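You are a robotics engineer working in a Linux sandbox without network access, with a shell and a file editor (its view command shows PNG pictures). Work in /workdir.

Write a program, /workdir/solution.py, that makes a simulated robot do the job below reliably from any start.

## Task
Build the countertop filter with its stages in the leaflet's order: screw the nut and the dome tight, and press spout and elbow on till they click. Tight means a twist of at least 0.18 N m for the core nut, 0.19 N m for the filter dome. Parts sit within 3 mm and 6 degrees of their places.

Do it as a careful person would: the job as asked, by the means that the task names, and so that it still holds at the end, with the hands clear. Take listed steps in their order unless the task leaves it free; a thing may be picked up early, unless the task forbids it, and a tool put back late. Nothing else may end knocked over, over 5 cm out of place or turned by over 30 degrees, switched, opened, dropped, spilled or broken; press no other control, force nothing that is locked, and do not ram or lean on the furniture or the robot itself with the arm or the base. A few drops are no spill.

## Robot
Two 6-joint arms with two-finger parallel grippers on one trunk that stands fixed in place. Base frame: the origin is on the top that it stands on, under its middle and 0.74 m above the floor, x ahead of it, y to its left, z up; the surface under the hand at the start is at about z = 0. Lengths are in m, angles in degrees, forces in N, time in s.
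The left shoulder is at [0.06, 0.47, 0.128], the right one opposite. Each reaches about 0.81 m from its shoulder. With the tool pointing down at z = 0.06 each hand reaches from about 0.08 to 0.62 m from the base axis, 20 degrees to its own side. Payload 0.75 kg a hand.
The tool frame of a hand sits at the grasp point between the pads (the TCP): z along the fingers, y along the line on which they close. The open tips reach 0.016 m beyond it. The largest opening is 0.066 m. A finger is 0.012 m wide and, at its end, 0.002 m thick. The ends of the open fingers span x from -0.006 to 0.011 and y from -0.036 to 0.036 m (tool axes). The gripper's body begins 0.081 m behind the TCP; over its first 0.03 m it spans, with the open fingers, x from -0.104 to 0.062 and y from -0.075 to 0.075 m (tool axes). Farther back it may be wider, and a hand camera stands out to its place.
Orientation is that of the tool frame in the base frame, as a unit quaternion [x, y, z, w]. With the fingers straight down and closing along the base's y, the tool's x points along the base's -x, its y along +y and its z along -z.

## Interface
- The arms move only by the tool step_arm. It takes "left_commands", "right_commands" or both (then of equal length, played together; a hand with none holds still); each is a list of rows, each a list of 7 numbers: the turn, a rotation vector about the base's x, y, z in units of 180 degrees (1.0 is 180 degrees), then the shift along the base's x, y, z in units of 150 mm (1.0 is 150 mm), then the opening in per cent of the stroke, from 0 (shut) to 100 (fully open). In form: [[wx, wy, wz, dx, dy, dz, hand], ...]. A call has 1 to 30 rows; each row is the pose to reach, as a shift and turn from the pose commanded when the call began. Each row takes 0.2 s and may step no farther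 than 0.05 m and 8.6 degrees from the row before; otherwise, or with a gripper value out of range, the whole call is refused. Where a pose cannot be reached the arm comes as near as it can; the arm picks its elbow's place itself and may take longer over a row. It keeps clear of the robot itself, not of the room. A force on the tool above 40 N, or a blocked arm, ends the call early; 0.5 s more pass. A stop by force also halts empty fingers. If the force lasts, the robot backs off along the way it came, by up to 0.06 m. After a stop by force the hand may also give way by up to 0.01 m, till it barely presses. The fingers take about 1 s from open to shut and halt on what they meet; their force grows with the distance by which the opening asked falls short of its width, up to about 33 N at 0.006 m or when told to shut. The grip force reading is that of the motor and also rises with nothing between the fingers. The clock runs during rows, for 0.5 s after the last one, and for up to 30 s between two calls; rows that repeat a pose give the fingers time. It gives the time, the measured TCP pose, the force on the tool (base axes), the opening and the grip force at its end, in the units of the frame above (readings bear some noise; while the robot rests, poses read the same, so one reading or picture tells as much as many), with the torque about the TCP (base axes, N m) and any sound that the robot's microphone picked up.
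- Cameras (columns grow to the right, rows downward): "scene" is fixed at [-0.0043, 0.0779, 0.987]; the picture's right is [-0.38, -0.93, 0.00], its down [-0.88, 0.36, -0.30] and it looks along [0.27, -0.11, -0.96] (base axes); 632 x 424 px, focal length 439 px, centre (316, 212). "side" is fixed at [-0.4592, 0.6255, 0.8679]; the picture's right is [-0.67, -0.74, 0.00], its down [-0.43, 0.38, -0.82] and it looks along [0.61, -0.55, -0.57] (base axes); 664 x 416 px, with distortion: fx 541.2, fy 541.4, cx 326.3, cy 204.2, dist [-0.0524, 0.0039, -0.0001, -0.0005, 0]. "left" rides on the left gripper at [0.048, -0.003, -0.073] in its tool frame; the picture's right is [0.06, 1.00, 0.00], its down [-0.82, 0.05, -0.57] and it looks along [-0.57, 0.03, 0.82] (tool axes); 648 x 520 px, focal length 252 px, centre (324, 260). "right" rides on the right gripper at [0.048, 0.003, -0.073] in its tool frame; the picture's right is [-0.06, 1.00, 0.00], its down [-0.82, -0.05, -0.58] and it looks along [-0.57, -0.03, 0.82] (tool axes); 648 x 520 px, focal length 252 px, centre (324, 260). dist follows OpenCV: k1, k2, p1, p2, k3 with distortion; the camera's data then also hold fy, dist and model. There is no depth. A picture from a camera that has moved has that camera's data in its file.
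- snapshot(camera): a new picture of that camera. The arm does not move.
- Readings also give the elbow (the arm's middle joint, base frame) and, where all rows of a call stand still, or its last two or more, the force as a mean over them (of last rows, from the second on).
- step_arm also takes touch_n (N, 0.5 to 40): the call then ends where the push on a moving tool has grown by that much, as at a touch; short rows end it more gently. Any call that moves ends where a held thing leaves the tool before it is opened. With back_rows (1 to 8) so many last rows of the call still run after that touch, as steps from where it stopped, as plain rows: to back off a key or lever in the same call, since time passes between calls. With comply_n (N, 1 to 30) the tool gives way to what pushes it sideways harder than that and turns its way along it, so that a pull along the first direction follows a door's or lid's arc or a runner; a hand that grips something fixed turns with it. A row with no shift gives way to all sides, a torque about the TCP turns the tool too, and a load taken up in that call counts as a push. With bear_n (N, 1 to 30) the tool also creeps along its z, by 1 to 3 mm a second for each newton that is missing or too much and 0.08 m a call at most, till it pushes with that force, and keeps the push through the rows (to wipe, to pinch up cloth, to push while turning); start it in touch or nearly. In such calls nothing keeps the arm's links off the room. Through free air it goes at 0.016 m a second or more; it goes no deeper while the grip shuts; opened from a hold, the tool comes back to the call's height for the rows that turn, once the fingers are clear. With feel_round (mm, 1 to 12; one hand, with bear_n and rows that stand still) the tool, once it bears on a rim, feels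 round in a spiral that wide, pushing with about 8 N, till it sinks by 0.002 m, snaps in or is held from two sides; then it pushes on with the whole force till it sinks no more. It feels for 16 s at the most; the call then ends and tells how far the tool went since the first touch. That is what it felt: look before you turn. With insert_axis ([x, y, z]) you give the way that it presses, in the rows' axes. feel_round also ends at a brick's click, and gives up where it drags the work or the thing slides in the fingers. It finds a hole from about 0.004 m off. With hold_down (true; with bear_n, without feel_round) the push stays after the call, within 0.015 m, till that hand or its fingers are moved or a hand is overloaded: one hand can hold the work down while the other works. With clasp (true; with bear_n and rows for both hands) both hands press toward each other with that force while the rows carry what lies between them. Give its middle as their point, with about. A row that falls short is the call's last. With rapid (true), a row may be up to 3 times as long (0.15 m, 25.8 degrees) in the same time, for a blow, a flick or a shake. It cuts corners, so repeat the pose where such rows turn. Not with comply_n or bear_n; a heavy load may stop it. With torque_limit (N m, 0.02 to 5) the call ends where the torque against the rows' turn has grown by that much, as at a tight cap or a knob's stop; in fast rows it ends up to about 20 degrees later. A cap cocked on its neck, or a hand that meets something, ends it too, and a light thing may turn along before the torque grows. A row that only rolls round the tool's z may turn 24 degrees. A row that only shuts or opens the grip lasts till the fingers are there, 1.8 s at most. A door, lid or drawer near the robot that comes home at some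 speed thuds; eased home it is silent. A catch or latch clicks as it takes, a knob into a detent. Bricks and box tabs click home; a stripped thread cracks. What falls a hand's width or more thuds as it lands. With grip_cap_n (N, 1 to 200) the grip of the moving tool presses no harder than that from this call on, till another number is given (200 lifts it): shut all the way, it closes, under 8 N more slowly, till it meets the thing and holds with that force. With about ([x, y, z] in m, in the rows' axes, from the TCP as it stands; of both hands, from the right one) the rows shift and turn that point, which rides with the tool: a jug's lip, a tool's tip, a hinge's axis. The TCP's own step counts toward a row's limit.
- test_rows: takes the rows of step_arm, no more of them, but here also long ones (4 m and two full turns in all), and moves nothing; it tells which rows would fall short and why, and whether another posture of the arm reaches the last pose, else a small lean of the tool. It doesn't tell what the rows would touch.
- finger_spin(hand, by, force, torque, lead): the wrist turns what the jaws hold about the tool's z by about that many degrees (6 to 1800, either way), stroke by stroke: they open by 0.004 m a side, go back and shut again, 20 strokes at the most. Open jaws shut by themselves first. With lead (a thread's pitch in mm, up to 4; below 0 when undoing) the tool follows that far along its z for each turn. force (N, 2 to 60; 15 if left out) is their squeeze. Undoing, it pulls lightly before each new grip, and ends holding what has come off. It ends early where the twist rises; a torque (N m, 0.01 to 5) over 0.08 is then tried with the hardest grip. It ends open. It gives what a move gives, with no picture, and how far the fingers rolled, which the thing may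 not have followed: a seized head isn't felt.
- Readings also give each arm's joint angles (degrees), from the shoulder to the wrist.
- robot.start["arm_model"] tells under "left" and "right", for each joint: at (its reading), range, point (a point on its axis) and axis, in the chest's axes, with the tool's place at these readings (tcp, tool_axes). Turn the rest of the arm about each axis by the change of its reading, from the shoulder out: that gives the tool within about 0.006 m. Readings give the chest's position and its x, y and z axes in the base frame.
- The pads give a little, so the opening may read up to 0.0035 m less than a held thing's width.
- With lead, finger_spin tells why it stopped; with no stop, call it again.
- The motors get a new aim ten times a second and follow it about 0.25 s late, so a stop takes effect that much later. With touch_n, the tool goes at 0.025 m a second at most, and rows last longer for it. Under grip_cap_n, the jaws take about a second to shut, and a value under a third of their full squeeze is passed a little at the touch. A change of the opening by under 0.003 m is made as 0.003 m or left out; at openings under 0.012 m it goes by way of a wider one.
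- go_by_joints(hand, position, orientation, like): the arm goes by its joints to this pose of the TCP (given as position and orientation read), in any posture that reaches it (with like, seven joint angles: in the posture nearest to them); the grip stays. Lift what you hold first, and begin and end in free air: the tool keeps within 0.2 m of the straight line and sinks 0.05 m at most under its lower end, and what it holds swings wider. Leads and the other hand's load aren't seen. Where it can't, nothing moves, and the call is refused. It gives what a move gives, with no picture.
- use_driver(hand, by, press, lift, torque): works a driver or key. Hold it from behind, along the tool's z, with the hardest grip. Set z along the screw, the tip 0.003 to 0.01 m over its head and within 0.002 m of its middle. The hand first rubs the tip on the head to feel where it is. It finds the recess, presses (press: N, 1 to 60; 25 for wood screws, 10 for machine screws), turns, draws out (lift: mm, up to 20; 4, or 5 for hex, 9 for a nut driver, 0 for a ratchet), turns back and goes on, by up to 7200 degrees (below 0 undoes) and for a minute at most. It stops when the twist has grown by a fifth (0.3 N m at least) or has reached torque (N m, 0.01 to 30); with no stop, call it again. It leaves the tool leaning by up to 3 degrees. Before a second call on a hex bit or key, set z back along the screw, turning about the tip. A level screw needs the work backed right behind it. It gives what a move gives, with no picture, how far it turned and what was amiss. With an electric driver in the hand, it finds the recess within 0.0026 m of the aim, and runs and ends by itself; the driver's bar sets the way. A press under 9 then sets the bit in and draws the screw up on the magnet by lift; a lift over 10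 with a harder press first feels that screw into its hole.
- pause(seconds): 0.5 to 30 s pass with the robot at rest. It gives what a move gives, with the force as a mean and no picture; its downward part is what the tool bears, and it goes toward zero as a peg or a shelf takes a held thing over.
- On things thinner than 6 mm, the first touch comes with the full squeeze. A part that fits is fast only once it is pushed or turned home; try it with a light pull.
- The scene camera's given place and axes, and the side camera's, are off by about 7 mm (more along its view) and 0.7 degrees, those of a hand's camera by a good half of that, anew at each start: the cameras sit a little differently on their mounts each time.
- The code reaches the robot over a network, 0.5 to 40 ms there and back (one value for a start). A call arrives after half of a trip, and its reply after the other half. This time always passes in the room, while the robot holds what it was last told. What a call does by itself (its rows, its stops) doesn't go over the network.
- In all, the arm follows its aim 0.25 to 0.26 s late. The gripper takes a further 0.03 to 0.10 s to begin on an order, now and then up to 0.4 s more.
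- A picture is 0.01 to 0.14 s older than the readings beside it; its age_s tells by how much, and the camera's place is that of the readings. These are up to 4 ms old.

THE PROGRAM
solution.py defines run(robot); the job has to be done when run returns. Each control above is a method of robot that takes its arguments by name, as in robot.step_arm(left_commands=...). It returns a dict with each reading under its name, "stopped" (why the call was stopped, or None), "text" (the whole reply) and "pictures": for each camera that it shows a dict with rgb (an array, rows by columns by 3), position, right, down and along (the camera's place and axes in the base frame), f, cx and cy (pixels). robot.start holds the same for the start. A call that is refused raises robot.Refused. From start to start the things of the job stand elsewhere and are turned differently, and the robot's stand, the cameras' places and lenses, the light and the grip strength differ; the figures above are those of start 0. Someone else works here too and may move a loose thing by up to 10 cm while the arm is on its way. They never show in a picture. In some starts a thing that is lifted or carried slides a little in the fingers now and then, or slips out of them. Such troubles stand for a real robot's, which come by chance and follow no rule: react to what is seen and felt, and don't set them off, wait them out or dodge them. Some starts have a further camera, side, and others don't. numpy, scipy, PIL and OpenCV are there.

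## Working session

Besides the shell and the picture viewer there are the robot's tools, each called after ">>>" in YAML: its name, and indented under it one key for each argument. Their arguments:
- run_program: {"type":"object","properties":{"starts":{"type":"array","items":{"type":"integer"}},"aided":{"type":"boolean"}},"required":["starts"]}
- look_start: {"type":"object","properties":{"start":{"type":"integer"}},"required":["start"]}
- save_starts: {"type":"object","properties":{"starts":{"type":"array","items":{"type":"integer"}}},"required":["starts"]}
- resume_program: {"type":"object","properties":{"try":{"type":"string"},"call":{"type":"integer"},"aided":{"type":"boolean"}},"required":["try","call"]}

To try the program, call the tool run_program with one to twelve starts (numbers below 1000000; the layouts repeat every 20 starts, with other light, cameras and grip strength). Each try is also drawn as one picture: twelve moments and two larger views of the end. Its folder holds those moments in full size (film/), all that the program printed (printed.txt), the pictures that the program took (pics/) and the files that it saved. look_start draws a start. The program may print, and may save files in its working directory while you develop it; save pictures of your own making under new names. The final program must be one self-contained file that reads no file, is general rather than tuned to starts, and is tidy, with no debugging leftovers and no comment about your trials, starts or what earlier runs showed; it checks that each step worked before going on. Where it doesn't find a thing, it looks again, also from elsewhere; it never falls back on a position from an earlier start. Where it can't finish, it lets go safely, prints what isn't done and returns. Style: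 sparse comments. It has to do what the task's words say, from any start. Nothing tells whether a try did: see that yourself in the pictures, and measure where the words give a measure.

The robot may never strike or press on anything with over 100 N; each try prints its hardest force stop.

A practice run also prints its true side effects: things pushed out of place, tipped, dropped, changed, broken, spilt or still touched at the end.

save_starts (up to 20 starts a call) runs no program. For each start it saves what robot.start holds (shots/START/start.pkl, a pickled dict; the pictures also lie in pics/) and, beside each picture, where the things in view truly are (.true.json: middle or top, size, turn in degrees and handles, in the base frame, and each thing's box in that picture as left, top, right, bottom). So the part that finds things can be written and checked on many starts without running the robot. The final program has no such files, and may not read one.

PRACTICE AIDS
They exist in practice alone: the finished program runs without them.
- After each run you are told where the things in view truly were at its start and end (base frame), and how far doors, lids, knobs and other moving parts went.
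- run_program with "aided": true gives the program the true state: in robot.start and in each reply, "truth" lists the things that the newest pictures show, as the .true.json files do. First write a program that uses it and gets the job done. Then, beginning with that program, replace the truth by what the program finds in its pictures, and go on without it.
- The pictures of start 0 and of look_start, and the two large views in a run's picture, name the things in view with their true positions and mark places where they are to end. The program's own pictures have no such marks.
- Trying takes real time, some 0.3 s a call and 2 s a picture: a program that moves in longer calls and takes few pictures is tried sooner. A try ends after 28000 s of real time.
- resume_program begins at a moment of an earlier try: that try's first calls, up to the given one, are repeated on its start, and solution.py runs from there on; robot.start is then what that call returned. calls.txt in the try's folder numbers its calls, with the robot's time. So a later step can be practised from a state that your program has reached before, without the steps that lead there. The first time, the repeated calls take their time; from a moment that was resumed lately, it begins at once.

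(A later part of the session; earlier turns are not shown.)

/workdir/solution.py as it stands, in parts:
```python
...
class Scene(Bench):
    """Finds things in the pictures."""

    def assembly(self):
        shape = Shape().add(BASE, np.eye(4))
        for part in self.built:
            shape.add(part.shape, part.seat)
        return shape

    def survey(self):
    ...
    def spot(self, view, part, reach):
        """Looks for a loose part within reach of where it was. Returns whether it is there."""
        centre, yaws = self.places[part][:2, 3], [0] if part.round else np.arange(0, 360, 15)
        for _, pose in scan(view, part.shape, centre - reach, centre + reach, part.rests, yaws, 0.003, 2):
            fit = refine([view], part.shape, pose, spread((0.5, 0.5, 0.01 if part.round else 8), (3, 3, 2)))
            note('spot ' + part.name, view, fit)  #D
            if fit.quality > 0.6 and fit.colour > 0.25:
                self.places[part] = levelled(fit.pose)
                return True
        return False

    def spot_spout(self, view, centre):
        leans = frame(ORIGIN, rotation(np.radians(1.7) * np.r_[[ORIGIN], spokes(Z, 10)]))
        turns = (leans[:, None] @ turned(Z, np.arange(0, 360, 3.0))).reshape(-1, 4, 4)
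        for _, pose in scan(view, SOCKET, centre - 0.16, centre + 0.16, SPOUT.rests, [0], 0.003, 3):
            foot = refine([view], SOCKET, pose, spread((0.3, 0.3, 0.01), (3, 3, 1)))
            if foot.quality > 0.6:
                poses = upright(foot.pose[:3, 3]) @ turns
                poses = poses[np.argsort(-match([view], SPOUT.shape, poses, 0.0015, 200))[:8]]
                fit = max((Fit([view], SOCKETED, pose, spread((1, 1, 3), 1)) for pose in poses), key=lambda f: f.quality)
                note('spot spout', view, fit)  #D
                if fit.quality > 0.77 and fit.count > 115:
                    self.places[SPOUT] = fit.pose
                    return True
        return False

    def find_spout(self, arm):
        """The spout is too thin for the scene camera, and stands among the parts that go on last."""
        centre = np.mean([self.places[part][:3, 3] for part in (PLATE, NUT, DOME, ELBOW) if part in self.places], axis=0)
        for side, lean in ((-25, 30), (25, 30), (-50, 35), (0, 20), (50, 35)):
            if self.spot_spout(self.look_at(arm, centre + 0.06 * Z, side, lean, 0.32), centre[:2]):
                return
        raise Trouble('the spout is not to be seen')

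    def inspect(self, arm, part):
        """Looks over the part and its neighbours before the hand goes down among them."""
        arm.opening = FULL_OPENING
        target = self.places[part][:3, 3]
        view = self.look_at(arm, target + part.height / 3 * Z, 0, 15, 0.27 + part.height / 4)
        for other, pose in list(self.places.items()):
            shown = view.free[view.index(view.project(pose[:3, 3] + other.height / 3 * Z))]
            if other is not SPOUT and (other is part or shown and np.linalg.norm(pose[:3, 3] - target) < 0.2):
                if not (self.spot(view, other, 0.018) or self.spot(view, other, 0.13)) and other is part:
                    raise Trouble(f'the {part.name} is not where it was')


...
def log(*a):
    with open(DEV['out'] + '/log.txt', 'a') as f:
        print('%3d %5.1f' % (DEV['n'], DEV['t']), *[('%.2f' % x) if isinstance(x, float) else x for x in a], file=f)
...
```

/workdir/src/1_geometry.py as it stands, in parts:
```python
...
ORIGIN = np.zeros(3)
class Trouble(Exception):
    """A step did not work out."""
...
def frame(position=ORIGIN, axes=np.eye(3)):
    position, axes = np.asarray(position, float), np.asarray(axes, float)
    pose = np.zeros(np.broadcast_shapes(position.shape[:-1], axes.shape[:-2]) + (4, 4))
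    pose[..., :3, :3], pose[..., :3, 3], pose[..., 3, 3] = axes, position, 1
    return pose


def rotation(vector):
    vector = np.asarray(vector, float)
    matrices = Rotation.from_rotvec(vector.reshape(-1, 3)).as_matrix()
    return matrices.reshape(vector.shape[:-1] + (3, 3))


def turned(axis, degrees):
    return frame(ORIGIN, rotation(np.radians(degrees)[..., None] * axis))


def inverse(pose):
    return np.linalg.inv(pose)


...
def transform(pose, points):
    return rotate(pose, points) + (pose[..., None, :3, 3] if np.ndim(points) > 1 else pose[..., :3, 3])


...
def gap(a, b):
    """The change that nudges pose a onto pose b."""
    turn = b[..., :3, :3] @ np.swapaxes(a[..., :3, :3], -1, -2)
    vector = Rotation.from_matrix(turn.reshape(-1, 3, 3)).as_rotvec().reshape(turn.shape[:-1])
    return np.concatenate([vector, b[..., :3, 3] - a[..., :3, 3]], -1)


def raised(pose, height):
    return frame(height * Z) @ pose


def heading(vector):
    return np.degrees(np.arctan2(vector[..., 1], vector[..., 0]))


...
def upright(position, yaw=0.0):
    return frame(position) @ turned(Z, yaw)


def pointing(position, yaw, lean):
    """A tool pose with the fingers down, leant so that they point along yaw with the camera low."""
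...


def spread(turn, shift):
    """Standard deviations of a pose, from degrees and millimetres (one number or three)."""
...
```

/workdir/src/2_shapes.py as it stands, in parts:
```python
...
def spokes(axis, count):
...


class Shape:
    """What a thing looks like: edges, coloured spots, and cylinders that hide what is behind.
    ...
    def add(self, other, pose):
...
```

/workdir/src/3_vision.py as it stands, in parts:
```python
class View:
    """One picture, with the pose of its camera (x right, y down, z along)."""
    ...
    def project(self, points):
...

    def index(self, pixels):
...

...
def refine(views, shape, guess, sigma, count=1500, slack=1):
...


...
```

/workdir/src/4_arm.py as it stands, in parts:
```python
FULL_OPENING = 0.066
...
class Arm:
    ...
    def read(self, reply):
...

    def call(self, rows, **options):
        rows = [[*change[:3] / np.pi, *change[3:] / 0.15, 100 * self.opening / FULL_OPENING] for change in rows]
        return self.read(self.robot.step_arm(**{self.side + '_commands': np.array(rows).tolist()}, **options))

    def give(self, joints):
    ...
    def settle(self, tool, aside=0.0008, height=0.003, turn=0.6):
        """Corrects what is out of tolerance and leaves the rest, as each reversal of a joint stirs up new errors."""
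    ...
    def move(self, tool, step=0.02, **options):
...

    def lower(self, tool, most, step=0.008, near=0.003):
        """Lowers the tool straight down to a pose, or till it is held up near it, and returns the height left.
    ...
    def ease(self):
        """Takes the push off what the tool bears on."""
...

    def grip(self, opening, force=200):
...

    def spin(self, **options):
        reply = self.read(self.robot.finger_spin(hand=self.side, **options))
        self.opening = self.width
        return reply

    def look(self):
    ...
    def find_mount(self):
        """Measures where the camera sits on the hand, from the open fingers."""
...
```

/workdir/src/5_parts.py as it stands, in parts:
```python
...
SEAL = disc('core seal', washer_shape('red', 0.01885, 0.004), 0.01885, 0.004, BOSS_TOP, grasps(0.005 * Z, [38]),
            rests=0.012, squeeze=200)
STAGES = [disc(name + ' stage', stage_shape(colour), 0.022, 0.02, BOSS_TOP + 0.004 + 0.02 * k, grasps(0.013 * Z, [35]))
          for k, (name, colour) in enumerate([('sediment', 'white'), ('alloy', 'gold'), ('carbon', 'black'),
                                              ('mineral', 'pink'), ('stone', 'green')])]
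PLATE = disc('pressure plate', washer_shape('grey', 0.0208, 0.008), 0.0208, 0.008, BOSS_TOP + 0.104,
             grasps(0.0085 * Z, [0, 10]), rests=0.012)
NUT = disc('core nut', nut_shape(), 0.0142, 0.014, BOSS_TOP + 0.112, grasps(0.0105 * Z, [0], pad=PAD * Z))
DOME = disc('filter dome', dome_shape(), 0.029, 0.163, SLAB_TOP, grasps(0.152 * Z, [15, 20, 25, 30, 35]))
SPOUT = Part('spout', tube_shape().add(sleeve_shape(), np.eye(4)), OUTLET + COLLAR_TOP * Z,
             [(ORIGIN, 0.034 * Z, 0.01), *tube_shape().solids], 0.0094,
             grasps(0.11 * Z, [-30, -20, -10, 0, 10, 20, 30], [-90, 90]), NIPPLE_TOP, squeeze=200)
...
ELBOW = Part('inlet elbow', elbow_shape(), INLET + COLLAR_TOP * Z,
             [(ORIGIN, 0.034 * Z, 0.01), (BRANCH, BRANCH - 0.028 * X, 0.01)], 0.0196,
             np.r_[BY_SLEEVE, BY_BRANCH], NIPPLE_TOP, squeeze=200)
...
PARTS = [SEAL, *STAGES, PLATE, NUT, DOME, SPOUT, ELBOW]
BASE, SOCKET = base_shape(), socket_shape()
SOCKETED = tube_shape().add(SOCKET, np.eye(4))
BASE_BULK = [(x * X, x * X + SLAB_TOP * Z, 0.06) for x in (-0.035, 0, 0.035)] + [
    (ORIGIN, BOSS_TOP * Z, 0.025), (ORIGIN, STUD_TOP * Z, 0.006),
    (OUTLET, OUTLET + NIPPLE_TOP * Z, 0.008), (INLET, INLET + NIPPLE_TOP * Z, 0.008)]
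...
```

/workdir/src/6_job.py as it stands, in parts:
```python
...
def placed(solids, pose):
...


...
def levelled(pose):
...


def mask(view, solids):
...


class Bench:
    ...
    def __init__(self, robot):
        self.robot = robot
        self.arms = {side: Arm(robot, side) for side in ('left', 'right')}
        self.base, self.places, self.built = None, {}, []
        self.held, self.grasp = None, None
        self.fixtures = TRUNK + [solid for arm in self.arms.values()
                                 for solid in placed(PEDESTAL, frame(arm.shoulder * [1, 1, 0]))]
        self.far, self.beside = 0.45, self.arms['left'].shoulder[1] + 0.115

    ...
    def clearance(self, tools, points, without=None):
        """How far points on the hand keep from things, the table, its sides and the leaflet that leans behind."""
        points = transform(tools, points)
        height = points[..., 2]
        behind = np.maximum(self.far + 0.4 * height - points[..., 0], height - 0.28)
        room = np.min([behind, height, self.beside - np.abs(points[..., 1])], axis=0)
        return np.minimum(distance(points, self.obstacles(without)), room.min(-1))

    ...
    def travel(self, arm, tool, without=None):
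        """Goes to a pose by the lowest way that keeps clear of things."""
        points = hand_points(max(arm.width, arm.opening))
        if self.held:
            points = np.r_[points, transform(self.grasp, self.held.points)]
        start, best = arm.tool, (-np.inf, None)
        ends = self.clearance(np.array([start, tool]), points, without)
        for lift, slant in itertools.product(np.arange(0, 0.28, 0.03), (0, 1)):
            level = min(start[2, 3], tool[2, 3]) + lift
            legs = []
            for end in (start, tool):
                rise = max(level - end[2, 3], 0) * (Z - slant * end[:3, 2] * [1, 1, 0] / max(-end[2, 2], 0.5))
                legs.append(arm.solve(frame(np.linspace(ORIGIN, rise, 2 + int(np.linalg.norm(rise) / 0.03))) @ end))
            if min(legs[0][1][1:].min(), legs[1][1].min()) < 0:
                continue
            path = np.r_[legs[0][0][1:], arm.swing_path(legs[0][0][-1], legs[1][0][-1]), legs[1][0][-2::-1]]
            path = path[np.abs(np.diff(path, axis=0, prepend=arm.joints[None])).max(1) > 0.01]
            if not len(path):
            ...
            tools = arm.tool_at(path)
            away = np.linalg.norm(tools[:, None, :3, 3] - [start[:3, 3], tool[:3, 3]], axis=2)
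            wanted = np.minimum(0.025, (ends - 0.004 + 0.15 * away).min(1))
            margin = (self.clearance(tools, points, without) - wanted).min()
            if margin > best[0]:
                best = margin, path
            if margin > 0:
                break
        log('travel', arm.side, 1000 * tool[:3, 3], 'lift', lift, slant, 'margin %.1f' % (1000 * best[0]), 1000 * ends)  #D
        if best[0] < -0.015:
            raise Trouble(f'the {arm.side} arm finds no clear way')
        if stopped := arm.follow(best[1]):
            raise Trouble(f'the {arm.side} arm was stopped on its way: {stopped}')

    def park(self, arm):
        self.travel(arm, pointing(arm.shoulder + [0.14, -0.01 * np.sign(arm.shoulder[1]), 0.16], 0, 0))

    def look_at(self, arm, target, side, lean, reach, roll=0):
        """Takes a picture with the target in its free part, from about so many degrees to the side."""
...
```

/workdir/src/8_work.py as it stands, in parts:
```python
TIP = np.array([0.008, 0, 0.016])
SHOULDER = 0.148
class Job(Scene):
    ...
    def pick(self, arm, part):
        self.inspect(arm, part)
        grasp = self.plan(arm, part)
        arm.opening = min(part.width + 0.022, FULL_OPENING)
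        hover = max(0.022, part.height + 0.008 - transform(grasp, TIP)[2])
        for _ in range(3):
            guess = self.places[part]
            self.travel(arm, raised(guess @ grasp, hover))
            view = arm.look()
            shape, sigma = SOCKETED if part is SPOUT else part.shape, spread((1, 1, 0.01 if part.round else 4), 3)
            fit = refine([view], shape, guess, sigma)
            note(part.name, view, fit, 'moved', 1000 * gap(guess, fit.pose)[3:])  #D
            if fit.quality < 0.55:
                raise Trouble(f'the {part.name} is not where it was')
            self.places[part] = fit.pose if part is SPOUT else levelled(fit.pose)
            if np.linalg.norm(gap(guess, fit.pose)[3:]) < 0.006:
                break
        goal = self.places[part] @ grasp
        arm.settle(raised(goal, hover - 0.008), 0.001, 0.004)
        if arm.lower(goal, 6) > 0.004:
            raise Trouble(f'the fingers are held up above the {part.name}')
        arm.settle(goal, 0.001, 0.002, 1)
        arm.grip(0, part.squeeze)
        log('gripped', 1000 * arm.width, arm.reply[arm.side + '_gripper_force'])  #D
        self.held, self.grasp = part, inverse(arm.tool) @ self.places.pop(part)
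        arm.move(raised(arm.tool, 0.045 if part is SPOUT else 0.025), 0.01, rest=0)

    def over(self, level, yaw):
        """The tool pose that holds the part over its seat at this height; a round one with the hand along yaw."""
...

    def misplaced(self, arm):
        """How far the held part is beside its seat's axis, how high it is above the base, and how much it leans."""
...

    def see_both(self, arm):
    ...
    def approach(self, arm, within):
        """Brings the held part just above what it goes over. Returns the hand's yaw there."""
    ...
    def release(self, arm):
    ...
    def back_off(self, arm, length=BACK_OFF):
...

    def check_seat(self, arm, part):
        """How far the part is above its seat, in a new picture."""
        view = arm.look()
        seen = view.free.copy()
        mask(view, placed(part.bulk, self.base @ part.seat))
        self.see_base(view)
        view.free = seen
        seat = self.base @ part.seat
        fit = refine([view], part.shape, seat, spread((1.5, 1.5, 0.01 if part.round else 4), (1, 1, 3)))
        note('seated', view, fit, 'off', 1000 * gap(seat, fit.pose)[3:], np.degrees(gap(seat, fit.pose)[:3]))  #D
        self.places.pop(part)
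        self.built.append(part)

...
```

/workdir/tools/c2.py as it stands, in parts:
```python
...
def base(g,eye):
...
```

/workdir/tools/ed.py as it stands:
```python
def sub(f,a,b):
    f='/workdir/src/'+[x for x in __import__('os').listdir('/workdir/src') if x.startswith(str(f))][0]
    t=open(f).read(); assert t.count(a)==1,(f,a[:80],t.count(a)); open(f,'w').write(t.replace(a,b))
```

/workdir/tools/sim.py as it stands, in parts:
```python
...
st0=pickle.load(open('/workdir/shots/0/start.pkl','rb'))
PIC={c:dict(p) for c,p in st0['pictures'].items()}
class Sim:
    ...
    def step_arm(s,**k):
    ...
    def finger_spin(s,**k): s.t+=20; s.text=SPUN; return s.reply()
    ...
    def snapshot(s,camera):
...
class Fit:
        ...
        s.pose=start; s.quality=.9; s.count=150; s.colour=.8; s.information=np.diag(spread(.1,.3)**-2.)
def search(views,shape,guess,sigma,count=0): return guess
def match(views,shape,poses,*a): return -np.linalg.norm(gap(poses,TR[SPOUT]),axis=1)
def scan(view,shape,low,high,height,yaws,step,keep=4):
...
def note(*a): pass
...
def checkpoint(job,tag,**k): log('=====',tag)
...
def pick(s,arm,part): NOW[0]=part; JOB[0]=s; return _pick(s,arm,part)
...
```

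View /workdir/v/a.png

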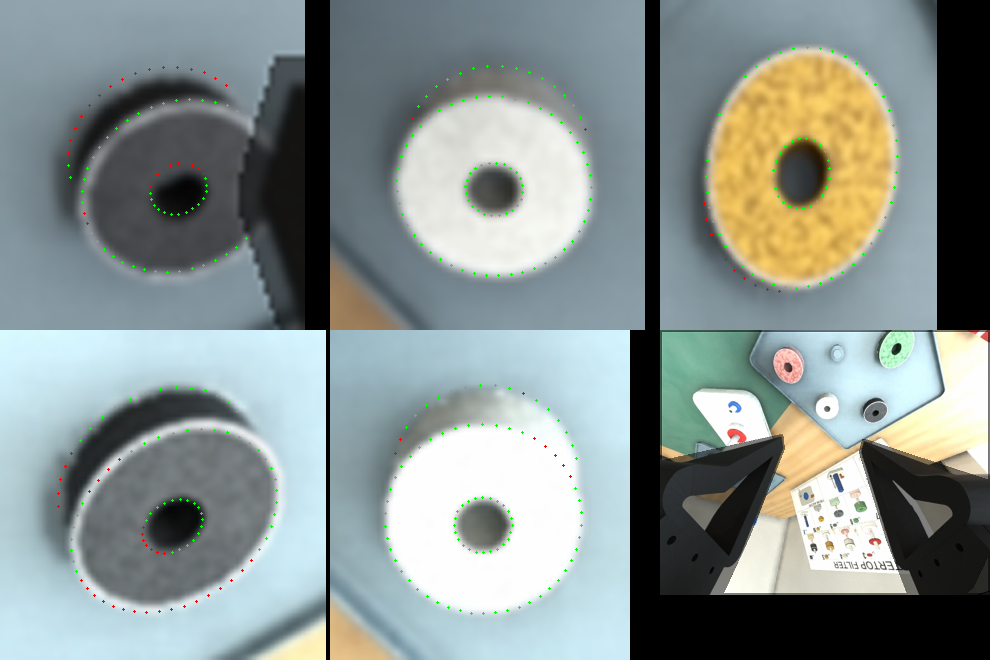

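```bash
cd /workdir; cat > src/7_sight.py <<'E'


class Scene(Bench):
    """Finds things in the pictures."""

    def assembly(self):
        shape = Shape().add(BASE, np.eye(4))
        for part in self.built:
            shape.add(part.shape, part.seat)
        return shape

    def survey(self):
        """Finds the base and the loose parts with the scene camera."""
        for arm in self.arms.values():
            self.park(arm)
        view = View(self.robot.snapshot(camera='scene')['pictures']['scene'])
        low, high, yaws = np.array([0.08, -0.55]), np.array([0.55, 0.55]), np.arange(0, 360, 10)
        if self.base is None:
            self.base = scan(view, BASE, low, high, 0, yaws, 0.005)[0][1]
        else:
            centre, yaws = self.base[:2, 3], heading(self.base[:, 0]) + np.arange(-60, 61, 10)
            self.base = scan(view, self.assembly(), centre - 0.13, centre + 0.13, 0, yaws, 0.005)[0][1]
        self.base = levelled(refine([view], self.assembly(), self.base, spread((0.1, 0.1, 4), (3, 3, 0.1))).pose)
        log('base', 1000 * self.base[:3, 3], heading(self.base[:, 0]))  #D
        mask(view, placed(BASE_BULK, self.base))
        for part in self.built:
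            mask(view, placed(part.bulk, self.base @ part.seat))
        for part in (DOME, *STAGES, ELBOW, SEAL, NUT, PLATE):
            if part not in self.built and part is not self.held and not self.is_on(part):
                found = scan(view, part.shape, low, high, part.rests, [0] if part.round else np.arange(0, 360, 45), 0.003)
                self.places[part] = found[0][1]
                mask(view, placed(part.bulk, found[0][1]))
                log(part.name, 1000 * found[0][1][:2, 3], [round(float(s), 2) for s, _ in found])  #D
        self.far = self.far or max(pose[0, 3] for pose in self.places.values()) + 0.07

    def is_on(self, part):
        """Whether a part is let go on its seat or over it, though not yet checked."""
        if part not in self.places:
            return False
        return np.linalg.norm(gap(self.base @ part.seat, self.places[part])[3:5]) < 0.006

    def calibrate(self, arm):
        arm.opening = FULL_OPENING
        arm.find_mount()
        shape, place, sightings = self.assembly(), self.base[:3, 3], []
        for side, lean, reach, roll in ((0, 15, 0.31, 0), (0, 15, 0.29, 60), (0, 15, 0.29, -60), (45, 30, 0.26, 20),
                                        (-45, 30, 0.26, -20), (0, 45, 0.22, 0), (0, 25, 0.25, 0)):
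            try:
                view = self.look_at(arm, place + 0.03 * Z, side, lean, reach, roll)
            except Trouble as trouble:
                log(trouble)  #D
                continue
            rough = spread((3, 3, 5), (20, 20, 8)) if len(sightings) < 3 else spread(1.2, 5)
            fit = refine([view], shape, self.base, rough, 4000, 3)
            note('base', view, fit)  #D
            if fit.quality > 0.5:
                sightings.append((view, fit))
                self.base, misfits = arm.calibrate(sightings, place)
        if len(sightings) < 4 or misfits.max() > 6:
            raise Trouble(f'the {arm.side} camera does not show the base where it should be')
        arm.calibrated = True

    def see_base(self, view, sigma=spread((0.3, 0.3, 1.5), (3, 3, 1))):
        fit = refine([view], self.assembly(), self.base, sigma)
        note('base', view, fit, 'moved', 1000 * gap(self.base, fit.pose)[3:])  #D
        if fit.quality < 0.5:
            raise Trouble('the base is not where it was')
        self.base = levelled(fit.pose)

    def see_held(self, arm, view):
        part, guess = self.held, arm.tool @ self.grasp
        masked, view.free = view.free, view.free if part is SPOUT else view.bare
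        for sigma, count in ((spread(3, 2), 1500), (spread(12, 5), 8000)):
            fit = refine([view], part.shape, guess, sigma, count, 2)
            note('held', view, fit, 'moved', 1000 * gap(guess, fit.pose)[3:], np.degrees(gap(guess, fit.pose)[:3]))  #D
            if fit.quality > 0.6:
                break
        if fit.quality < 0.45:
            raise Trouble(f'the {part.name} is not to be seen in the hand')
        self.grasp, view.free = inverse(arm.tool) @ fit.pose, masked
        mask(view, placed(part.bulk, fit.pose))

    def see_seated(self, view, part):
        """Measures the base, and the part on it; returns how far that is above its seat."""
        whole = view.free.copy()
        mask(view, placed(part.bulk, self.places[part]))
        before = self.base
        self.see_base(view)
        view.free, guess = whole, self.base @ inverse(before) @ self.places[part]
        fit = refine([view], part.shape, guess, spread((1.5, 1.5, 0.01 if part.round else 4), (1, 1, 3)))
        off = gap(self.base @ part.seat, fit.pose)
        note('seated', view, fit, 'off', 1000 * off[3:], np.degrees(off[:3]))  #D
        if fit.quality < 0.45 or fit.colour < 0.08:
            raise Trouble(f'the {part.name} is not to be seen on the base')
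        self.places[part] = fit.pose
        return off[5]

    def spot(self, view, part, reach):
        """Looks for a loose part within reach of where it was. Returns whether it is there."""
        centre, yaws = self.places[part][:2, 3], [0] if part.round else np.arange(0, 360, 15)
        for _, pose in scan(view, part.shape, centre - reach, centre + reach, part.rests, yaws, 0.003, 2):
            fit = refine([view], part.shape, pose, spread((0.5, 0.5, 0.01 if part.round else 8), (3, 3, 2)))
            note('spot ' + part.name, view, fit)  #D
            if fit.quality > 0.5 and fit.colour > 0.25:
                self.places[part] = levelled(fit.pose)
                return True
        return False

    def spot_spout(self, view, centre):
        leans = frame(ORIGIN, rotation(np.radians(1.7) * np.r_[[ORIGIN], spokes(Z, 10)]))
        turns = (leans[:, None] @ turned(Z, np.arange(0, 360, 3.0))).reshape(-1, 4, 4)
        for _, pose in scan(view, SOCKET, centre - 0.16, centre + 0.16, SPOUT.rests, [0], 0.003, 3):
            foot = refine([view], SOCKET, pose, spread((0.3, 0.3, 0.01), (3, 3, 1)))
            if foot.quality > 0.6:
                poses = upright(foot.pose[:3, 3]) @ turns
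                poses = poses[np.argsort(-match([view], SPOUT.shape, poses, 0.0015, 200))[:8]]
                fit = max((Fit([view], SOCKETED, pose, spread((1, 1, 3), 1)) for pose in poses), key=lambda f: f.quality)
                note('spot spout', view, fit)  #D
                if fit.quality > 0.77 and fit.count > 115:
                    self.places[SPOUT] = fit.pose
                    return True
        return False

    def find_spout(self, arm):
        """The spout is too thin for the scene camera, and stands among the parts that go on last."""
        centre = np.mean([self.places[part][:3, 3] for part in (PLATE, NUT, DOME, ELBOW) if part in self.places], axis=0)
        for side, lean in ((-25, 30), (25, 30), (-50, 35), (0, 20), (50, 35)):
            if self.spot_spout(self.look_at(arm, centre + 0.06 * Z, side, lean, 0.32), centre[:2]):
                return
        raise Trouble('the spout is not to be seen')

    def inspect(self, arm, part):
        """Looks over the part and its neighbours before the hand goes down among them."""
        arm.opening = FULL_OPENING
        target = self.places[part][:3, 3]
        view = self.look_at(arm, target + part.height / 3 * Z, 0, 15, 0.27 + part.height / 4)
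        for other, pose in list(self.places.items()):
            shown = view.free[view.index(view.project(pose[:3, 3] + other.height / 3 * Z))]
            if other is not SPOUT and (other is part or shown and np.linalg.norm(pose[:3, 3] - target) < 0.2):
                if not (self.spot(view, other, 0.018) or self.spot(view, other, 0.13)) and other is part:
                    raise Trouble(f'the {part.name} is not where it was')
E
python3 - <<'E'
exec(open('/workdir/tools/ed.py').read())
sub(6,"self.far, self.beside = 0.45,","self.far, self.beside = None,")
sub(6,"np.maximum(self.far + 0.4 * height","np.maximum((self.far or 0.45) + 0.4 * height")
sub(6,"""            level = min(start[2, 3], tool[2, 3]) + lift
""","""            level = (max if self.held else min)(start[2, 3], tool[2, 3]) + lift
""")
sub(4,"""        return self.read(self.robot.step_arm(**{self.side + '_commands': np.array(rows).tolist()}, **options))
""","""        return self.ask(self.robot.step_arm, **{self.side + '_commands': np.array(rows).tolist()}, **options)
""")
sub(4,"""    def call(self, rows, **options):""","""    def ask(self, control, **arguments):
        try:
            return self.read(control(**arguments))
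        except self.robot.Refused as refusal:
            raise Trouble(f'a move was refused: {refusal}')

    def call(self, rows, **options):""")
sub(4,"reply = self.read(self.robot.finger_spin(hand=self.side, **options))","reply = self.ask(self.robot.finger_spin, hand=self.side, **options)")
t=open('src/8_work.py').read()
i=t.index("    def check_seat(")
t=t[:i]+'''    def accept(self, part):
        self.places.pop(part)
        self.built.append(part)

    def press_down(self, arm, part, yaw):
        """Presses on a disc with a fingertip on either side of the core, and checks that it is seated."""
        for ahead in (0, 0.002, -0.002):
            tool = pointing(self.base[:3, 3], yaw, 38) @ frame(-TIP - ahead * X)
            top = self.places[part][2, 3] - self.base[2, 3] + part.height
            arm.settle(raised(tool, top + 0.008), 0.001)
            arm.grip(0.022)
            arm.lower(raised(tool, part.level + part.height - 0.004), 25, 0.008, 0)
            self.places[part] = raised(self.base @ part.seat, transform(arm.tool, TIP)[2] - part.level - part.height)
            arm.ease()
            arm.opening = 0.05
            self.back_off(arm)
            if self.see_seated(arm.look(), part) < 0.0018:
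                return
        raise Trouble(f'the {part.name} does not go down')

    def slide_on(self, arm, part):
        yaw = self.approach(arm, 0.0012)
        checkpoint(self, part.name + ' above', yaw=yaw)  #D
        if arm.lower(self.over(max(SHOULDER - 0.01, part.level + 0.0005), yaw), 8) > 0.004:
            raise Trouble(f'the {part.name} does not go onto the core')
        arm.lower(self.over(part.level - 0.0005, yaw), 12, 0.025)
        self.release(arm)
        self.back_off(arm)
        if self.see_seated(arm.look(), part) > 0.002:
            self.press_down(arm, part, yaw)

    def push_on(self, arm, part):
        """The seal is a snug fit: it has to meet the core's shoulder squarely."""
        yaw = self.approach(arm, 0.0012)
        checkpoint(self, part.name + ' above', yaw=yaw)  #D
        self.centre(arm, SHOULDER + 0.005, yaw, 0.0006)
        for most in (10, 18, 25, 32):
            arm.lower(self.over(SHOULDER - 0.014, yaw), most, 0.006)
            self.see_both(arm)
            aside, level, lean = self.misplaced(arm)
            if level < SHOULDER - 0.008 or lean > 4 or aside > 0.0028:
                break
        if level > SHOULDER - 0.008:
            raise Trouble('the seal does not go onto the core')
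        arm.lower(self.over(part.level, yaw), 28, 0.018, 0.008)
        self.release(arm)
        self.press_down(arm, part, yaw)

    def withdraw(self, arm):
        """Gets the hand clear after a step went wrong. What it still holds is lifted off the base."""
        if self.held and arm.width < self.held.width - 0.008:
            self.held = None
        arm.ease()
        if not self.held:
            arm.grip(min(max(arm.width + 0.012, 0.04), FULL_OPENING))
            self.back_off(arm)
        elif (rise := self.held.entry + 0.015 - self.misplaced(arm)[1]) > 0:
            arm.move(raised(arm.tool, rise), 0.01)

    def install(self, part):
        arm, other = (self.arms[side] for side in ('left', 'right')[::1 if part in (SEAL, *STAGES) else -1])
        for attempt in range(5):
            try:
                if attempt:
                    self.withdraw(arm)
                    self.survey()
                self.park(other)
                if not arm.calibrated:
                    self.calibrate(arm)
                if arm.side == 'right' and not (SPOUT in self.places or SPOUT in self.built or self.held):
                    self.find_spout(arm)
                if not self.held:
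                    checkpoint(self, part.name)  #D
                    self.pick(arm, part)
                getattr(self, METHODS.get(part, 'slide_on'))(arm, part)
                return self.accept(part)
            except Trouble as trouble:
                print(f'{part.name}: {trouble}')
                log('TROUBLE', trouble)  #D
        raise Trouble(f'the {part.name} could not be fitted')

    def screw_on(self, arm, part):
        yaw = self.approach(arm, 0.001)
        checkpoint(self, part.name + ' above', yaw=yaw)  #D
        raise SystemExit


METHODS = {SEAL: 'push_on', NUT: 'screw_on'}


def run(robot):
    job = Job(robot)
    job.survey()
    try:
        for part in PARTS:
            job.install(part)
    except SystemExit:
        pass
'''
open('src/8_work.py','w').write(t)
sub(6,"""        self.travel(arm, pointing(arm.shoulder + [0.14, -0.01 * np.sign(arm.shoulder[1]), 0.16], 0, 0))""",
"""        tool = pointing(arm.shoulder + [0.14, -0.01 * np.sign(arm.shoulder[1]), 0.16], 0, 0)
        if np.linalg.norm(gap(arm.tool, tool)[3:]) > 0.03:
            self.travel(arm, tool)""")
E
sed -i 's/^def search(views,shape,guess,sigma,count=0): return guess/def search(views,shape,guess,sigma,count=0): return [guess]/' tools/sim.py
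python3 tools/sim.py 0 3 2>&1 | cut -c1-250; python3 tools/build.py
```

```text
Traceback (most recent call last):
  File "/workdir/tools/sim.py", line 66, in <module>
    try: run(sim)
         ~~~^^^^^
  File "/workdir/src/8_work.py", line 184, in run
    job.install(part)
    ~~~~~~~~~~~^^^^^^
  File "/workdir/src/8_work.py", line 168, in install
    raise Trouble(f'the {part.name} could not be fitted')
Trouble: the core nut could not be fitted
core nut: the right arm finds no clear way
core nut: the right arm cannot reach that far
core nut: the right arm cannot reach that far
core nut: the right arm cannot reach that far
core nut: the right arm cannot reach that far
0 calls 173 t 327 cpu 5 tight ['169 -inf'] plans 5.42 2.60 2.61 2.24 2.12 2.15 0.77 1.57 ['TROUBLE the right arm finds no clear way', 'TROUBLE the right arm cannot reach that far', 'TROUBLE the right arm cannot reach that far']
3 calls 174 t 333 cpu 6 tight [] plans 5.71 2.99 3.22 2.94 2.75 2.37 0.79 2.58 []
1314 lines
```

```bash
cd /workdir; python3 - <<'E'
exec(open('/workdir/tools/ed.py').read())
sub(6,"""        for lift, slant in itertools.product(np.arange(0, 0.28, 0.03), (0, 1)):
            level = (max if self.held else min)(start[2, 3], tool[2, 3]) + lift
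""","""        low, high = sorted((start[2, 3], tool[2, 3]))
        levels = low + np.arange(0, 0.28, 0.03)
        for level, slant in itertools.product(levels[np.argsort(abs(levels - high))] if self.held else levels, (0, 1)):
""")
sub(6,"'lift', lift, slant","'level', level, slant")
sub(6,'"""Goes to a pose by the lowest way that keeps clear of things."""','"""Goes to a pose by a way that keeps clear of things: a low one if empty, a high one with a part."""')
sub(8,"""        elif (rise := self.held.entry + 0.015 - self.misplaced(arm)[1]) > 0:
            arm.move(raised(arm.tool, rise), 0.01)
""","""        else:
            aside, level, _ = self.misplaced(arm)
            if aside < 0.03 and level < self.held.entry + 0.01:
                arm.move(raised(arm.tool, self.held.entry + 0.015 - level), 0.01)
""")
E
python3 tools/sim.py 0 1 3 2>&1 | cut -c1-250; python3 tools/build.py
```

```text
0 calls 171 t 326 cpu 5 tight [] plans 5.42 2.60 2.61 2.24 2.12 2.15 0.77 1.57 []
1 calls 169 t 316 cpu 5 tight [] plans 4.60 1.91 2.08 2.10 2.05 2.03 0.76 1.66 []
3 calls 173 t 332 cpu 6 tight [] plans 5.71 2.99 3.22 2.94 2.75 2.37 0.79 2.58 []
1317 lines
```

>>> run_program:
  starts: [0,3,1,16]
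  aided: true

```text
start 0: the program crashed; ended at 591 s after 360 calls; force stops 0; side effects: none; picture: runs/022_start0/film.png
truly, at the start (base frame, m): filter base middle [0.24, -0.061, 0.082], turned 132.0 degrees; core seal middle [0.297, 0.189, 0.014], turned 87.0 degrees; sediment stage middle [0.344, 0.121, 0.014], turned 87.0 degrees; alloy stage middle [0.261, 0.256, 0.014], turned 87.0 degrees; carbon stage middle [0.417, 0.182, 0.014], turned 87.0 degrees; mineral stage middle [0.254, 0.126, 0.014], turned 87.0 degrees; stone stage middle [0.351, 0.251, 0.014], turned 87.0 degrees; pressure plate middle [0.216, -0.244, 0.016], turned 93.0 degrees; core nut middle [0.219, -0.309, 0.011], turned -87.0 degrees; filter dome middle [0.371, -0.251, 0.086], turned -87.0 degrees; spout middle [0.349, -0.362, 0.075], turned -87.0 degrees; inlet elbow middle [0.258, -0.373, 0.021], turned -87.0 degrees; stage tray middle [0.342, 0.186, 0.007], turned -93.0 degrees; countertop filter leaflet middle [0.595, -0.055, 0.133], turned -90.0 degrees; dome tray middle [0.304, -0.304, 0.016], turned -87.0 degrees; red tea towel middle [0.336, 0.425, 0.022], its own corners [[0.377, 0.407, 0.001], [0.431, 0.338, 0.044], [0.276, 0.401, 0.001], [0.337, 0.542, 0.001]], 21% lying open
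truly, at the end (base frame, m): filter base middle [0.239, -0.057, 0.082], turned 132.0 degrees; core seal middle [0.239, -0.058, 0.04], turned -34.0 degrees; sediment stage middle [0.239, -0.057, 0.052], turned -54.0 degrees; alloy stage middle [0.239, -0.057, 0.072], turned -54.0 degrees; carbon stage middle [0.239, -0.056, 0.092], turned -62.0 degrees; mineral stage middle [0.238, -0.057, 0.112], turned -54.0 degrees; stone stage middle [0.238, -0.056, 0.132], turned -73.0 degrees; pressure plate middle [0.216, -0.244, 0.016], turned 93.0 degrees; core nut middle [0.219, -0.309, 0.011], turned -87.0 degrees; filter dome middle [0.371, -0.251, 0.086], turned -87.0 degrees; spout middle [0.349, -0.362, 0.075], turned -87.0 degrees; inlet elbow middle [0.258, -0.373, 0.021], turned -87.0 degrees; dome tray middle [0.304, -0.304, 0.016], turned -87.0 degrees; red tea towel middle [0.336, 0.425, 0.022], its own corners [[0.377, 0.407, 0.001], [0.431, 0.338, 0.044], [0.276, 0.401, 0.001], [0.337, 0.542, 0.001]], 21% lying open; stage tray middle [0.342, 0.186, 0.007], turned -93.0 degrees; countertop filter leaflet middle [0.595, -0.055, 0.133], turned -90.0 degrees
pressure plate: the right camera does not show the base where it should be
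pressure plate: the right camera does not show the base where it should be
pressure plate: the right camera does not show the base where it should be
pressure plate: the right camera does not show the base where it should be
pressure plate: the right camera does not show the base where it should be
Traceback (most recent call last):
  File "solution.py", line 1315, in run
    try: _run(Recorder(robot))
         ~~~~^^^^^^^^^^^^^^^^^
  File "solution.py", line 1251, in run
    job.install(part)
    ~~~~~~~~~~~^^^^^^
  File "solution.py", line 1235, in install
    raise Trouble(f'the {part.name} could not be fitted')
<run_path>.Trouble: the pressure plate could not be fitted

start 3: the program crashed; ended at 154 s after 105 calls; force stops 0; side effects: none; picture: runs/022_start3/film.png
truly, at the start (base frame, m): filter base middle [0.214, 0.047, 0.082], turned -37.0 degrees; core seal middle [0.235, 0.295, 0.014], turned 90.0 degrees; sediment stage middle [0.285, 0.23, 0.014], turned 90.0 degrees; alloy stage middle [0.195, 0.36, 0.014], turned 90.0 degrees; carbon stage middle [0.355, 0.295, 0.014], turned 90.0 degrees; mineral stage middle [0.195, 0.23, 0.014], turned 90.0 degrees; stone stage middle [0.285, 0.36, 0.014], turned 90.0 degrees; pressure plate middle [0.182, -0.144, 0.016], turned 89.0 degrees; core nut middle [0.18, -0.209, 0.011], turned -91.0 degrees; filter dome middle [0.336, -0.161, 0.086], turned -91.0 degrees; spout middle [0.306, -0.271, 0.075], turned -91.0 degrees; inlet elbow middle [0.214, -0.275, 0.021], turned -91.0 degrees; stage tray middle [0.28, 0.295, 0.007], turned -90.0 degrees; red tea towel middle [0.286, 0.525, 0.022], its own corners [[0.327, 0.507, 0.001], [0.381, 0.438, 0.044], [0.226, 0.501, 0.001],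 [0.287, 0.642, 0.001]], 21% lying open; dome tray middle [0.265, -0.21, 0.016], turned -91.0 degrees; countertop filter leaflet middle [0.54, 0.104, 0.133], turned -89.0 degrees
truly, at the end (base frame, m): filter base middle [0.214, 0.047, 0.082], turned -37.0 degrees; core seal middle [0.214, 0.047, 0.04], turned 79.0 degrees; sediment stage middle [0.214, 0.047, 0.052], turned 87.0 degrees; alloy stage middle [0.195, 0.36, 0.014], turned 90.0 degrees; carbon stage middle [0.355, 0.295, 0.014], turned 90.0 degrees; mineral stage middle [0.195, 0.23, 0.014], turned 90.0 degrees; stone stage middle [0.285, 0.36, 0.014], turned 90.0 degrees; pressure plate middle [0.182, -0.144, 0.016], turned 89.0 degrees; core nut middle [0.18, -0.209, 0.011], turned -91.0 degrees; filter dome middle [0.336, -0.161, 0.086], turned -91.0 degrees; spout middle [0.306, -0.271, 0.075], turned -91.0 degrees; inlet elbow middle [0.214, -0.275, 0.021], turned -91.0 degrees; red tea towel middle [0.286, 0.525, 0.022], its own corners [[0.327, 0.507, 0.001], [0.381, 0.438, 0.044], [0.226, 0.501, 0.001], [0.287, 0.642, 0.001]], 21% lying open; stage tray middle [0.28, 0.295, 0.007], turned -90.0 degrees; dome tray middle [0.265, -0.21, 0.016], turned -91.0 degrees
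alloy stage: the left arm finds no clear way
alloy stage: the left arm cannot reach that far
alloy stage: the left arm cannot reach that far
alloy stage: the left arm cannot reach that far
alloy stage: the left arm cannot reach that far
Traceback (most recent call last):
  File "solution.py", line 1315, in run
    try: _run(Recorder(robot))
         ~~~~^^^^^^^^^^^^^^^^^
  File "solution.py", line 1251, in run
    job.install(part)
    ~~~~~~~~~~~^^^^^^
  File "solution.py", line 1235, in install
    raise Trouble(f'the {part.name} could not be fitted')
<run_path>.Trouble: the alloy stage could not be fitted

start 1: the program crashed; ended at 661 s after 429 calls; force stops 0; side effects: none; picture: runs/022_start1/film.png
truly, at the start (base frame, m): filter base middle [0.337, -0.115, 0.082], turned -154.0 degrees; core seal middle [0.285, 0.145, 0.014], turned 90.0 degrees; sediment stage middle [0.335, 0.08, 0.014], turned 90.0 degrees; alloy stage middle [0.245, 0.21, 0.014], turned 90.0 degrees; carbon stage middle [0.405, 0.145, 0.014], turned 90.0 degrees; mineral stage middle [0.245, 0.08, 0.014], turned 90.0 degrees; stone stage middle [0.335, 0.21, 0.014], turned 90.0 degrees; pressure plate middle [0.23, -0.3, 0.016], turned 95.0 degrees; core nut middle [0.236, -0.365, 0.011], turned -85.0 degrees; filter dome middle [0.385, -0.3, 0.086], turned -85.0 degrees; spout middle [0.368, -0.413, 0.075], turned -84.0 degrees; inlet elbow middle [0.277, -0.427, 0.021], turned -85.0 degrees; stage tray middle [0.33, 0.145, 0.007], turned -90.0 degrees; countertop filter leaflet middle [0.587, -0.102, 0.133], turned -91.0 degrees; dome tray middle [0.32, -0.357, 0.016], turned -85.0 degrees; red tea towel middle [0.336, 0.375, 0.022], its own corners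 [[0.376, 0.357, 0.001], [0.431, 0.288, 0.044], [0.276, 0.351, 0.001], [0.336, 0.492, 0.001]], 21% lying open
truly, at the end (base frame, m): filter base middle [0.335, -0.111, 0.082], turned -155.0 degrees; core seal middle [0.335, -0.111, 0.04], turned -161.0 degrees; sediment stage middle [0.335, -0.112, 0.052], turned 178.0 degrees; alloy stage middle [0.335, -0.112, 0.072], turned -167.0 degrees; carbon stage middle [0.335, -0.112, 0.092], turned -40.0 degrees; mineral stage middle [0.335, -0.112, 0.112], turned -150.0 degrees; stone stage middle [0.335, -0.112, 0.132], turned -170.0 degrees; pressure plate middle [0.23, -0.3, 0.016], turned 95.0 degrees; core nut middle [0.236, -0.365, 0.011], turned -85.0 degrees; filter dome middle [0.385, -0.3, 0.086], turned -85.0 degrees; spout middle [0.368, -0.413, 0.075], turned -84.0 degrees; inlet elbow middle [0.277, -0.427, 0.021], turned -85.0 degrees; dome tray middle [0.32, -0.357, 0.016], turned -85.0 degrees; countertop filter leaflet middle [0.587, -0.102, 0.133], turned -91.0 degrees; red tea towel middle [0.336, 0.375, 0.022], its own corners [[0.376, 0.357, 0.001], [0.431, 0.288, 0.044], [0.276, 0.351, 0.001], [0.336, 0.492, 0.001]], 21% lying open; stage tray middle [0.329, 0.146, 0.007], turned -90.0 degrees
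carbon stage: the carbon stage does not go onto the core
carbon stage: the carbon stage does not go onto the core
carbon stage: the carbon stage does not go onto the core
pressure plate: the right camera does not show the base where it should be
pressure plate: the right camera does not show the base where it should be
pressure plate: the right camera does not show the base where it should be
pressure plate: the right camera does not show the base where it should be
pressure plate: the right camera does not show the base where it should be
Traceback (most recent call last):
  File "solution.py", line 1315, in run
    try: _run(Recorder(robot))
         ~~~~^^^^^^^^^^^^^^^^^
  File "solution.py", line 1251, in run
    job.install(part)
    ~~~~~~~~~~~^^^^^^
  File "solution.py", line 1235, in install
    raise Trouble(f'the {part.name} could not be fitted')
<run_path>.Trouble: the pressure plate could not be fitted

start 16: the program crashed; ended at 593 s after 359 calls; force stops 0; side effects: none; picture: runs/022_start16/film.png
truly, at the start (base frame, m): filter base middle [0.375, -0.056, 0.082], turned 97.0 degrees; core seal middle [0.287, 0.183, 0.014], turned 90.0 degrees; sediment stage middle [0.338, 0.118, 0.014], turned 90.0 degrees; alloy stage middle [0.247, 0.247, 0.014], turned 90.0 degrees; carbon stage middle [0.407, 0.183, 0.014], turned 90.0 degrees; mineral stage middle [0.248, 0.117, 0.014], turned 90.0 degrees; stone stage middle [0.337, 0.248, 0.014], turned 90.0 degrees; pressure plate middle [0.23, -0.253, 0.016], turned 90.0 degrees; core nut middle [0.229, -0.318, 0.011], turned -90.0 degrees; filter dome middle [0.385, -0.269, 0.086], turned -90.0 degrees; spout middle [0.356, -0.379, 0.075], turned -90.0 degrees; inlet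 elbow middle [0.264, -0.384, 0.021], turned -90.0 degrees; stage tray middle [0.332, 0.183, 0.007], turned -90.0 degrees; dome tray middle [0.314, -0.318, 0.016], turned -90.0 degrees; countertop filter leaflet middle [0.59, 0.018, 0.133], turned -89.0 degrees; red tea towel middle [0.336, 0.425, 0.022], its own corners [[0.377, 0.407, 0.001], [0.431, 0.338, 0.044], [0.276, 0.401, 0.001], [0.337, 0.542, 0.001]], 21% lying open
truly, at the end (base frame, m): filter base middle [0.373, -0.051, 0.082], turned 97.0 degrees; core seal middle [0.373, -0.05, 0.04], turned -70.0 degrees; sediment stage middle [0.374, -0.051, 0.052], turned -58.0 degrees; alloy stage middle [0.373, -0.05, 0.072], turned -42.0 degrees; carbon stage middle [0.373, -0.05, 0.092], turned -48.0 degrees; mineral stage middle [0.373, -0.051, 0.112], turned -41.0 degrees; stone stage middle [0.373, -0.051, 0.132], turned -60.0 degrees; pressure plate middle [0.23, -0.253, 0.016], turned 90.0 degrees; core nut middle [0.229, -0.318, 0.011], turned -90.0 degrees; filter dome middle [0.385, -0.269, 0.086], turned -90.0 degrees; spout middle [0.356, -0.379, 0.075], turned -90.0 degrees; inlet elbow middle [0.264, -0.384, 0.021], turned -90.0 degrees; dome tray middle [0.314, -0.318, 0.016], turned -90.0 degrees; countertop filter leaflet middle [0.59, 0.018, 0.133], turned -89.0 degrees; red tea towel middle [0.336, 0.425, 0.022], its own corners [[0.377, 0.407, 0.001], [0.431, 0.338, 0.044], [0.276, 0.401, 0.001], [0.337, 0.542, 0.001]], 21% lying open; stage tray middle [0.337, 0.182, 0.007], turned -90.0 degrees
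carbon stage: the carbon stage does not go onto the core
pressure plate: the right camera does not show the base where it should be
pressure plate: the right camera does not show the base where it should be
pressure plate: the right camera does not show the base where it should be
pressure plate: the right camera does not show the base where it should be
pressure plate: the right camera does not show the base where it should be
Traceback (most recent call last):
  File "solution.py", line 1315, in run
    try: _run(Recorder(robot))
         ~~~~^^^^^^^^^^^^^^^^^
  File "solution.py", line 1251, in run
    job.install(part)
    ~~~~~~~~~~~^^^^^^
  File "solution.py", line 1235, in install
    raise Trouble(f'the {part.name} could not be fitted')
<run_path>.Trouble: the pressure plate could not be fitted
```

```bash
cd /workdir; grep -H "TROUBLE\|>>" runs/022_*/log.txt | cut -c1-220
```

```text
runs/022_start0/log.txt:280 421.0 TROUBLE the right camera does not show the base where it should be
runs/022_start0/log.txt:300 463.7 TROUBLE the right camera does not show the base where it should be
runs/022_start0/log.txt:320 505.6 TROUBLE the right camera does not show the base where it should be
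runs/022_start0/log.txt:340 548.8 TROUBLE the right camera does not show the base where it should be
runs/022_start0/log.txt:360 590.5 TROUBLE the right camera does not show the base where it should be
runs/022_start1/log.txt:208 273.2 TROUBLE the carbon stage does not go onto the core
runs/022_start1/log.txt:223 303.7 TROUBLE the carbon stage does not go onto the core
runs/022_start1/log.txt:240 337.3 TROUBLE the carbon stage does not go onto the core
runs/022_start1/log.txt:349 507.3 TROUBLE the right camera does not show the base where it should be
runs/022_start1/log.txt:369 545.5 TROUBLE the right camera does not show the base where it should be
runs/022_start1/log.txt:389 583.8 TROUBLE the right camera does not show the base where it should be
runs/022_start1/log.txt:409 622.3 TROUBLE the right camera does not show the base where it should be
runs/022_start1/log.txt:429 660.6 TROUBLE the right camera does not show the base where it should be
runs/022_start16/log.txt:169 251.9 TROUBLE the carbon stage does not go onto the core
runs/022_start16/log.txt:279 427.2 TROUBLE the right camera does not show the base where it should be
runs/022_start16/log.txt:299 469.5 TROUBLE the right camera does not show the base where it should be
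runs/022_start16/log.txt:319 511.7 TROUBLE the right camera does not show the base where it should be
runs/022_start16/log.txt:339 553.2 TROUBLE the right camera does not show the base where it should be
runs/022_start16/log.txt:359 592.7 TROUBLE the right camera does not show the base where it should be
runs/022_start3/log.txt:105 154.3 TROUBLE the left arm finds no clear way
runs/022_start3/log.txt:105 154.3 TROUBLE the left arm cannot reach that far
runs/022_start3/log.txt:105 154.3 TROUBLE the left arm cannot reach that far
runs/022_start3/log.txt:105 154.3 TROUBLE the left arm cannot reach that far
runs/022_start3/log.txt:105 154.3 TROUBLE the left arm cannot reach that far
```

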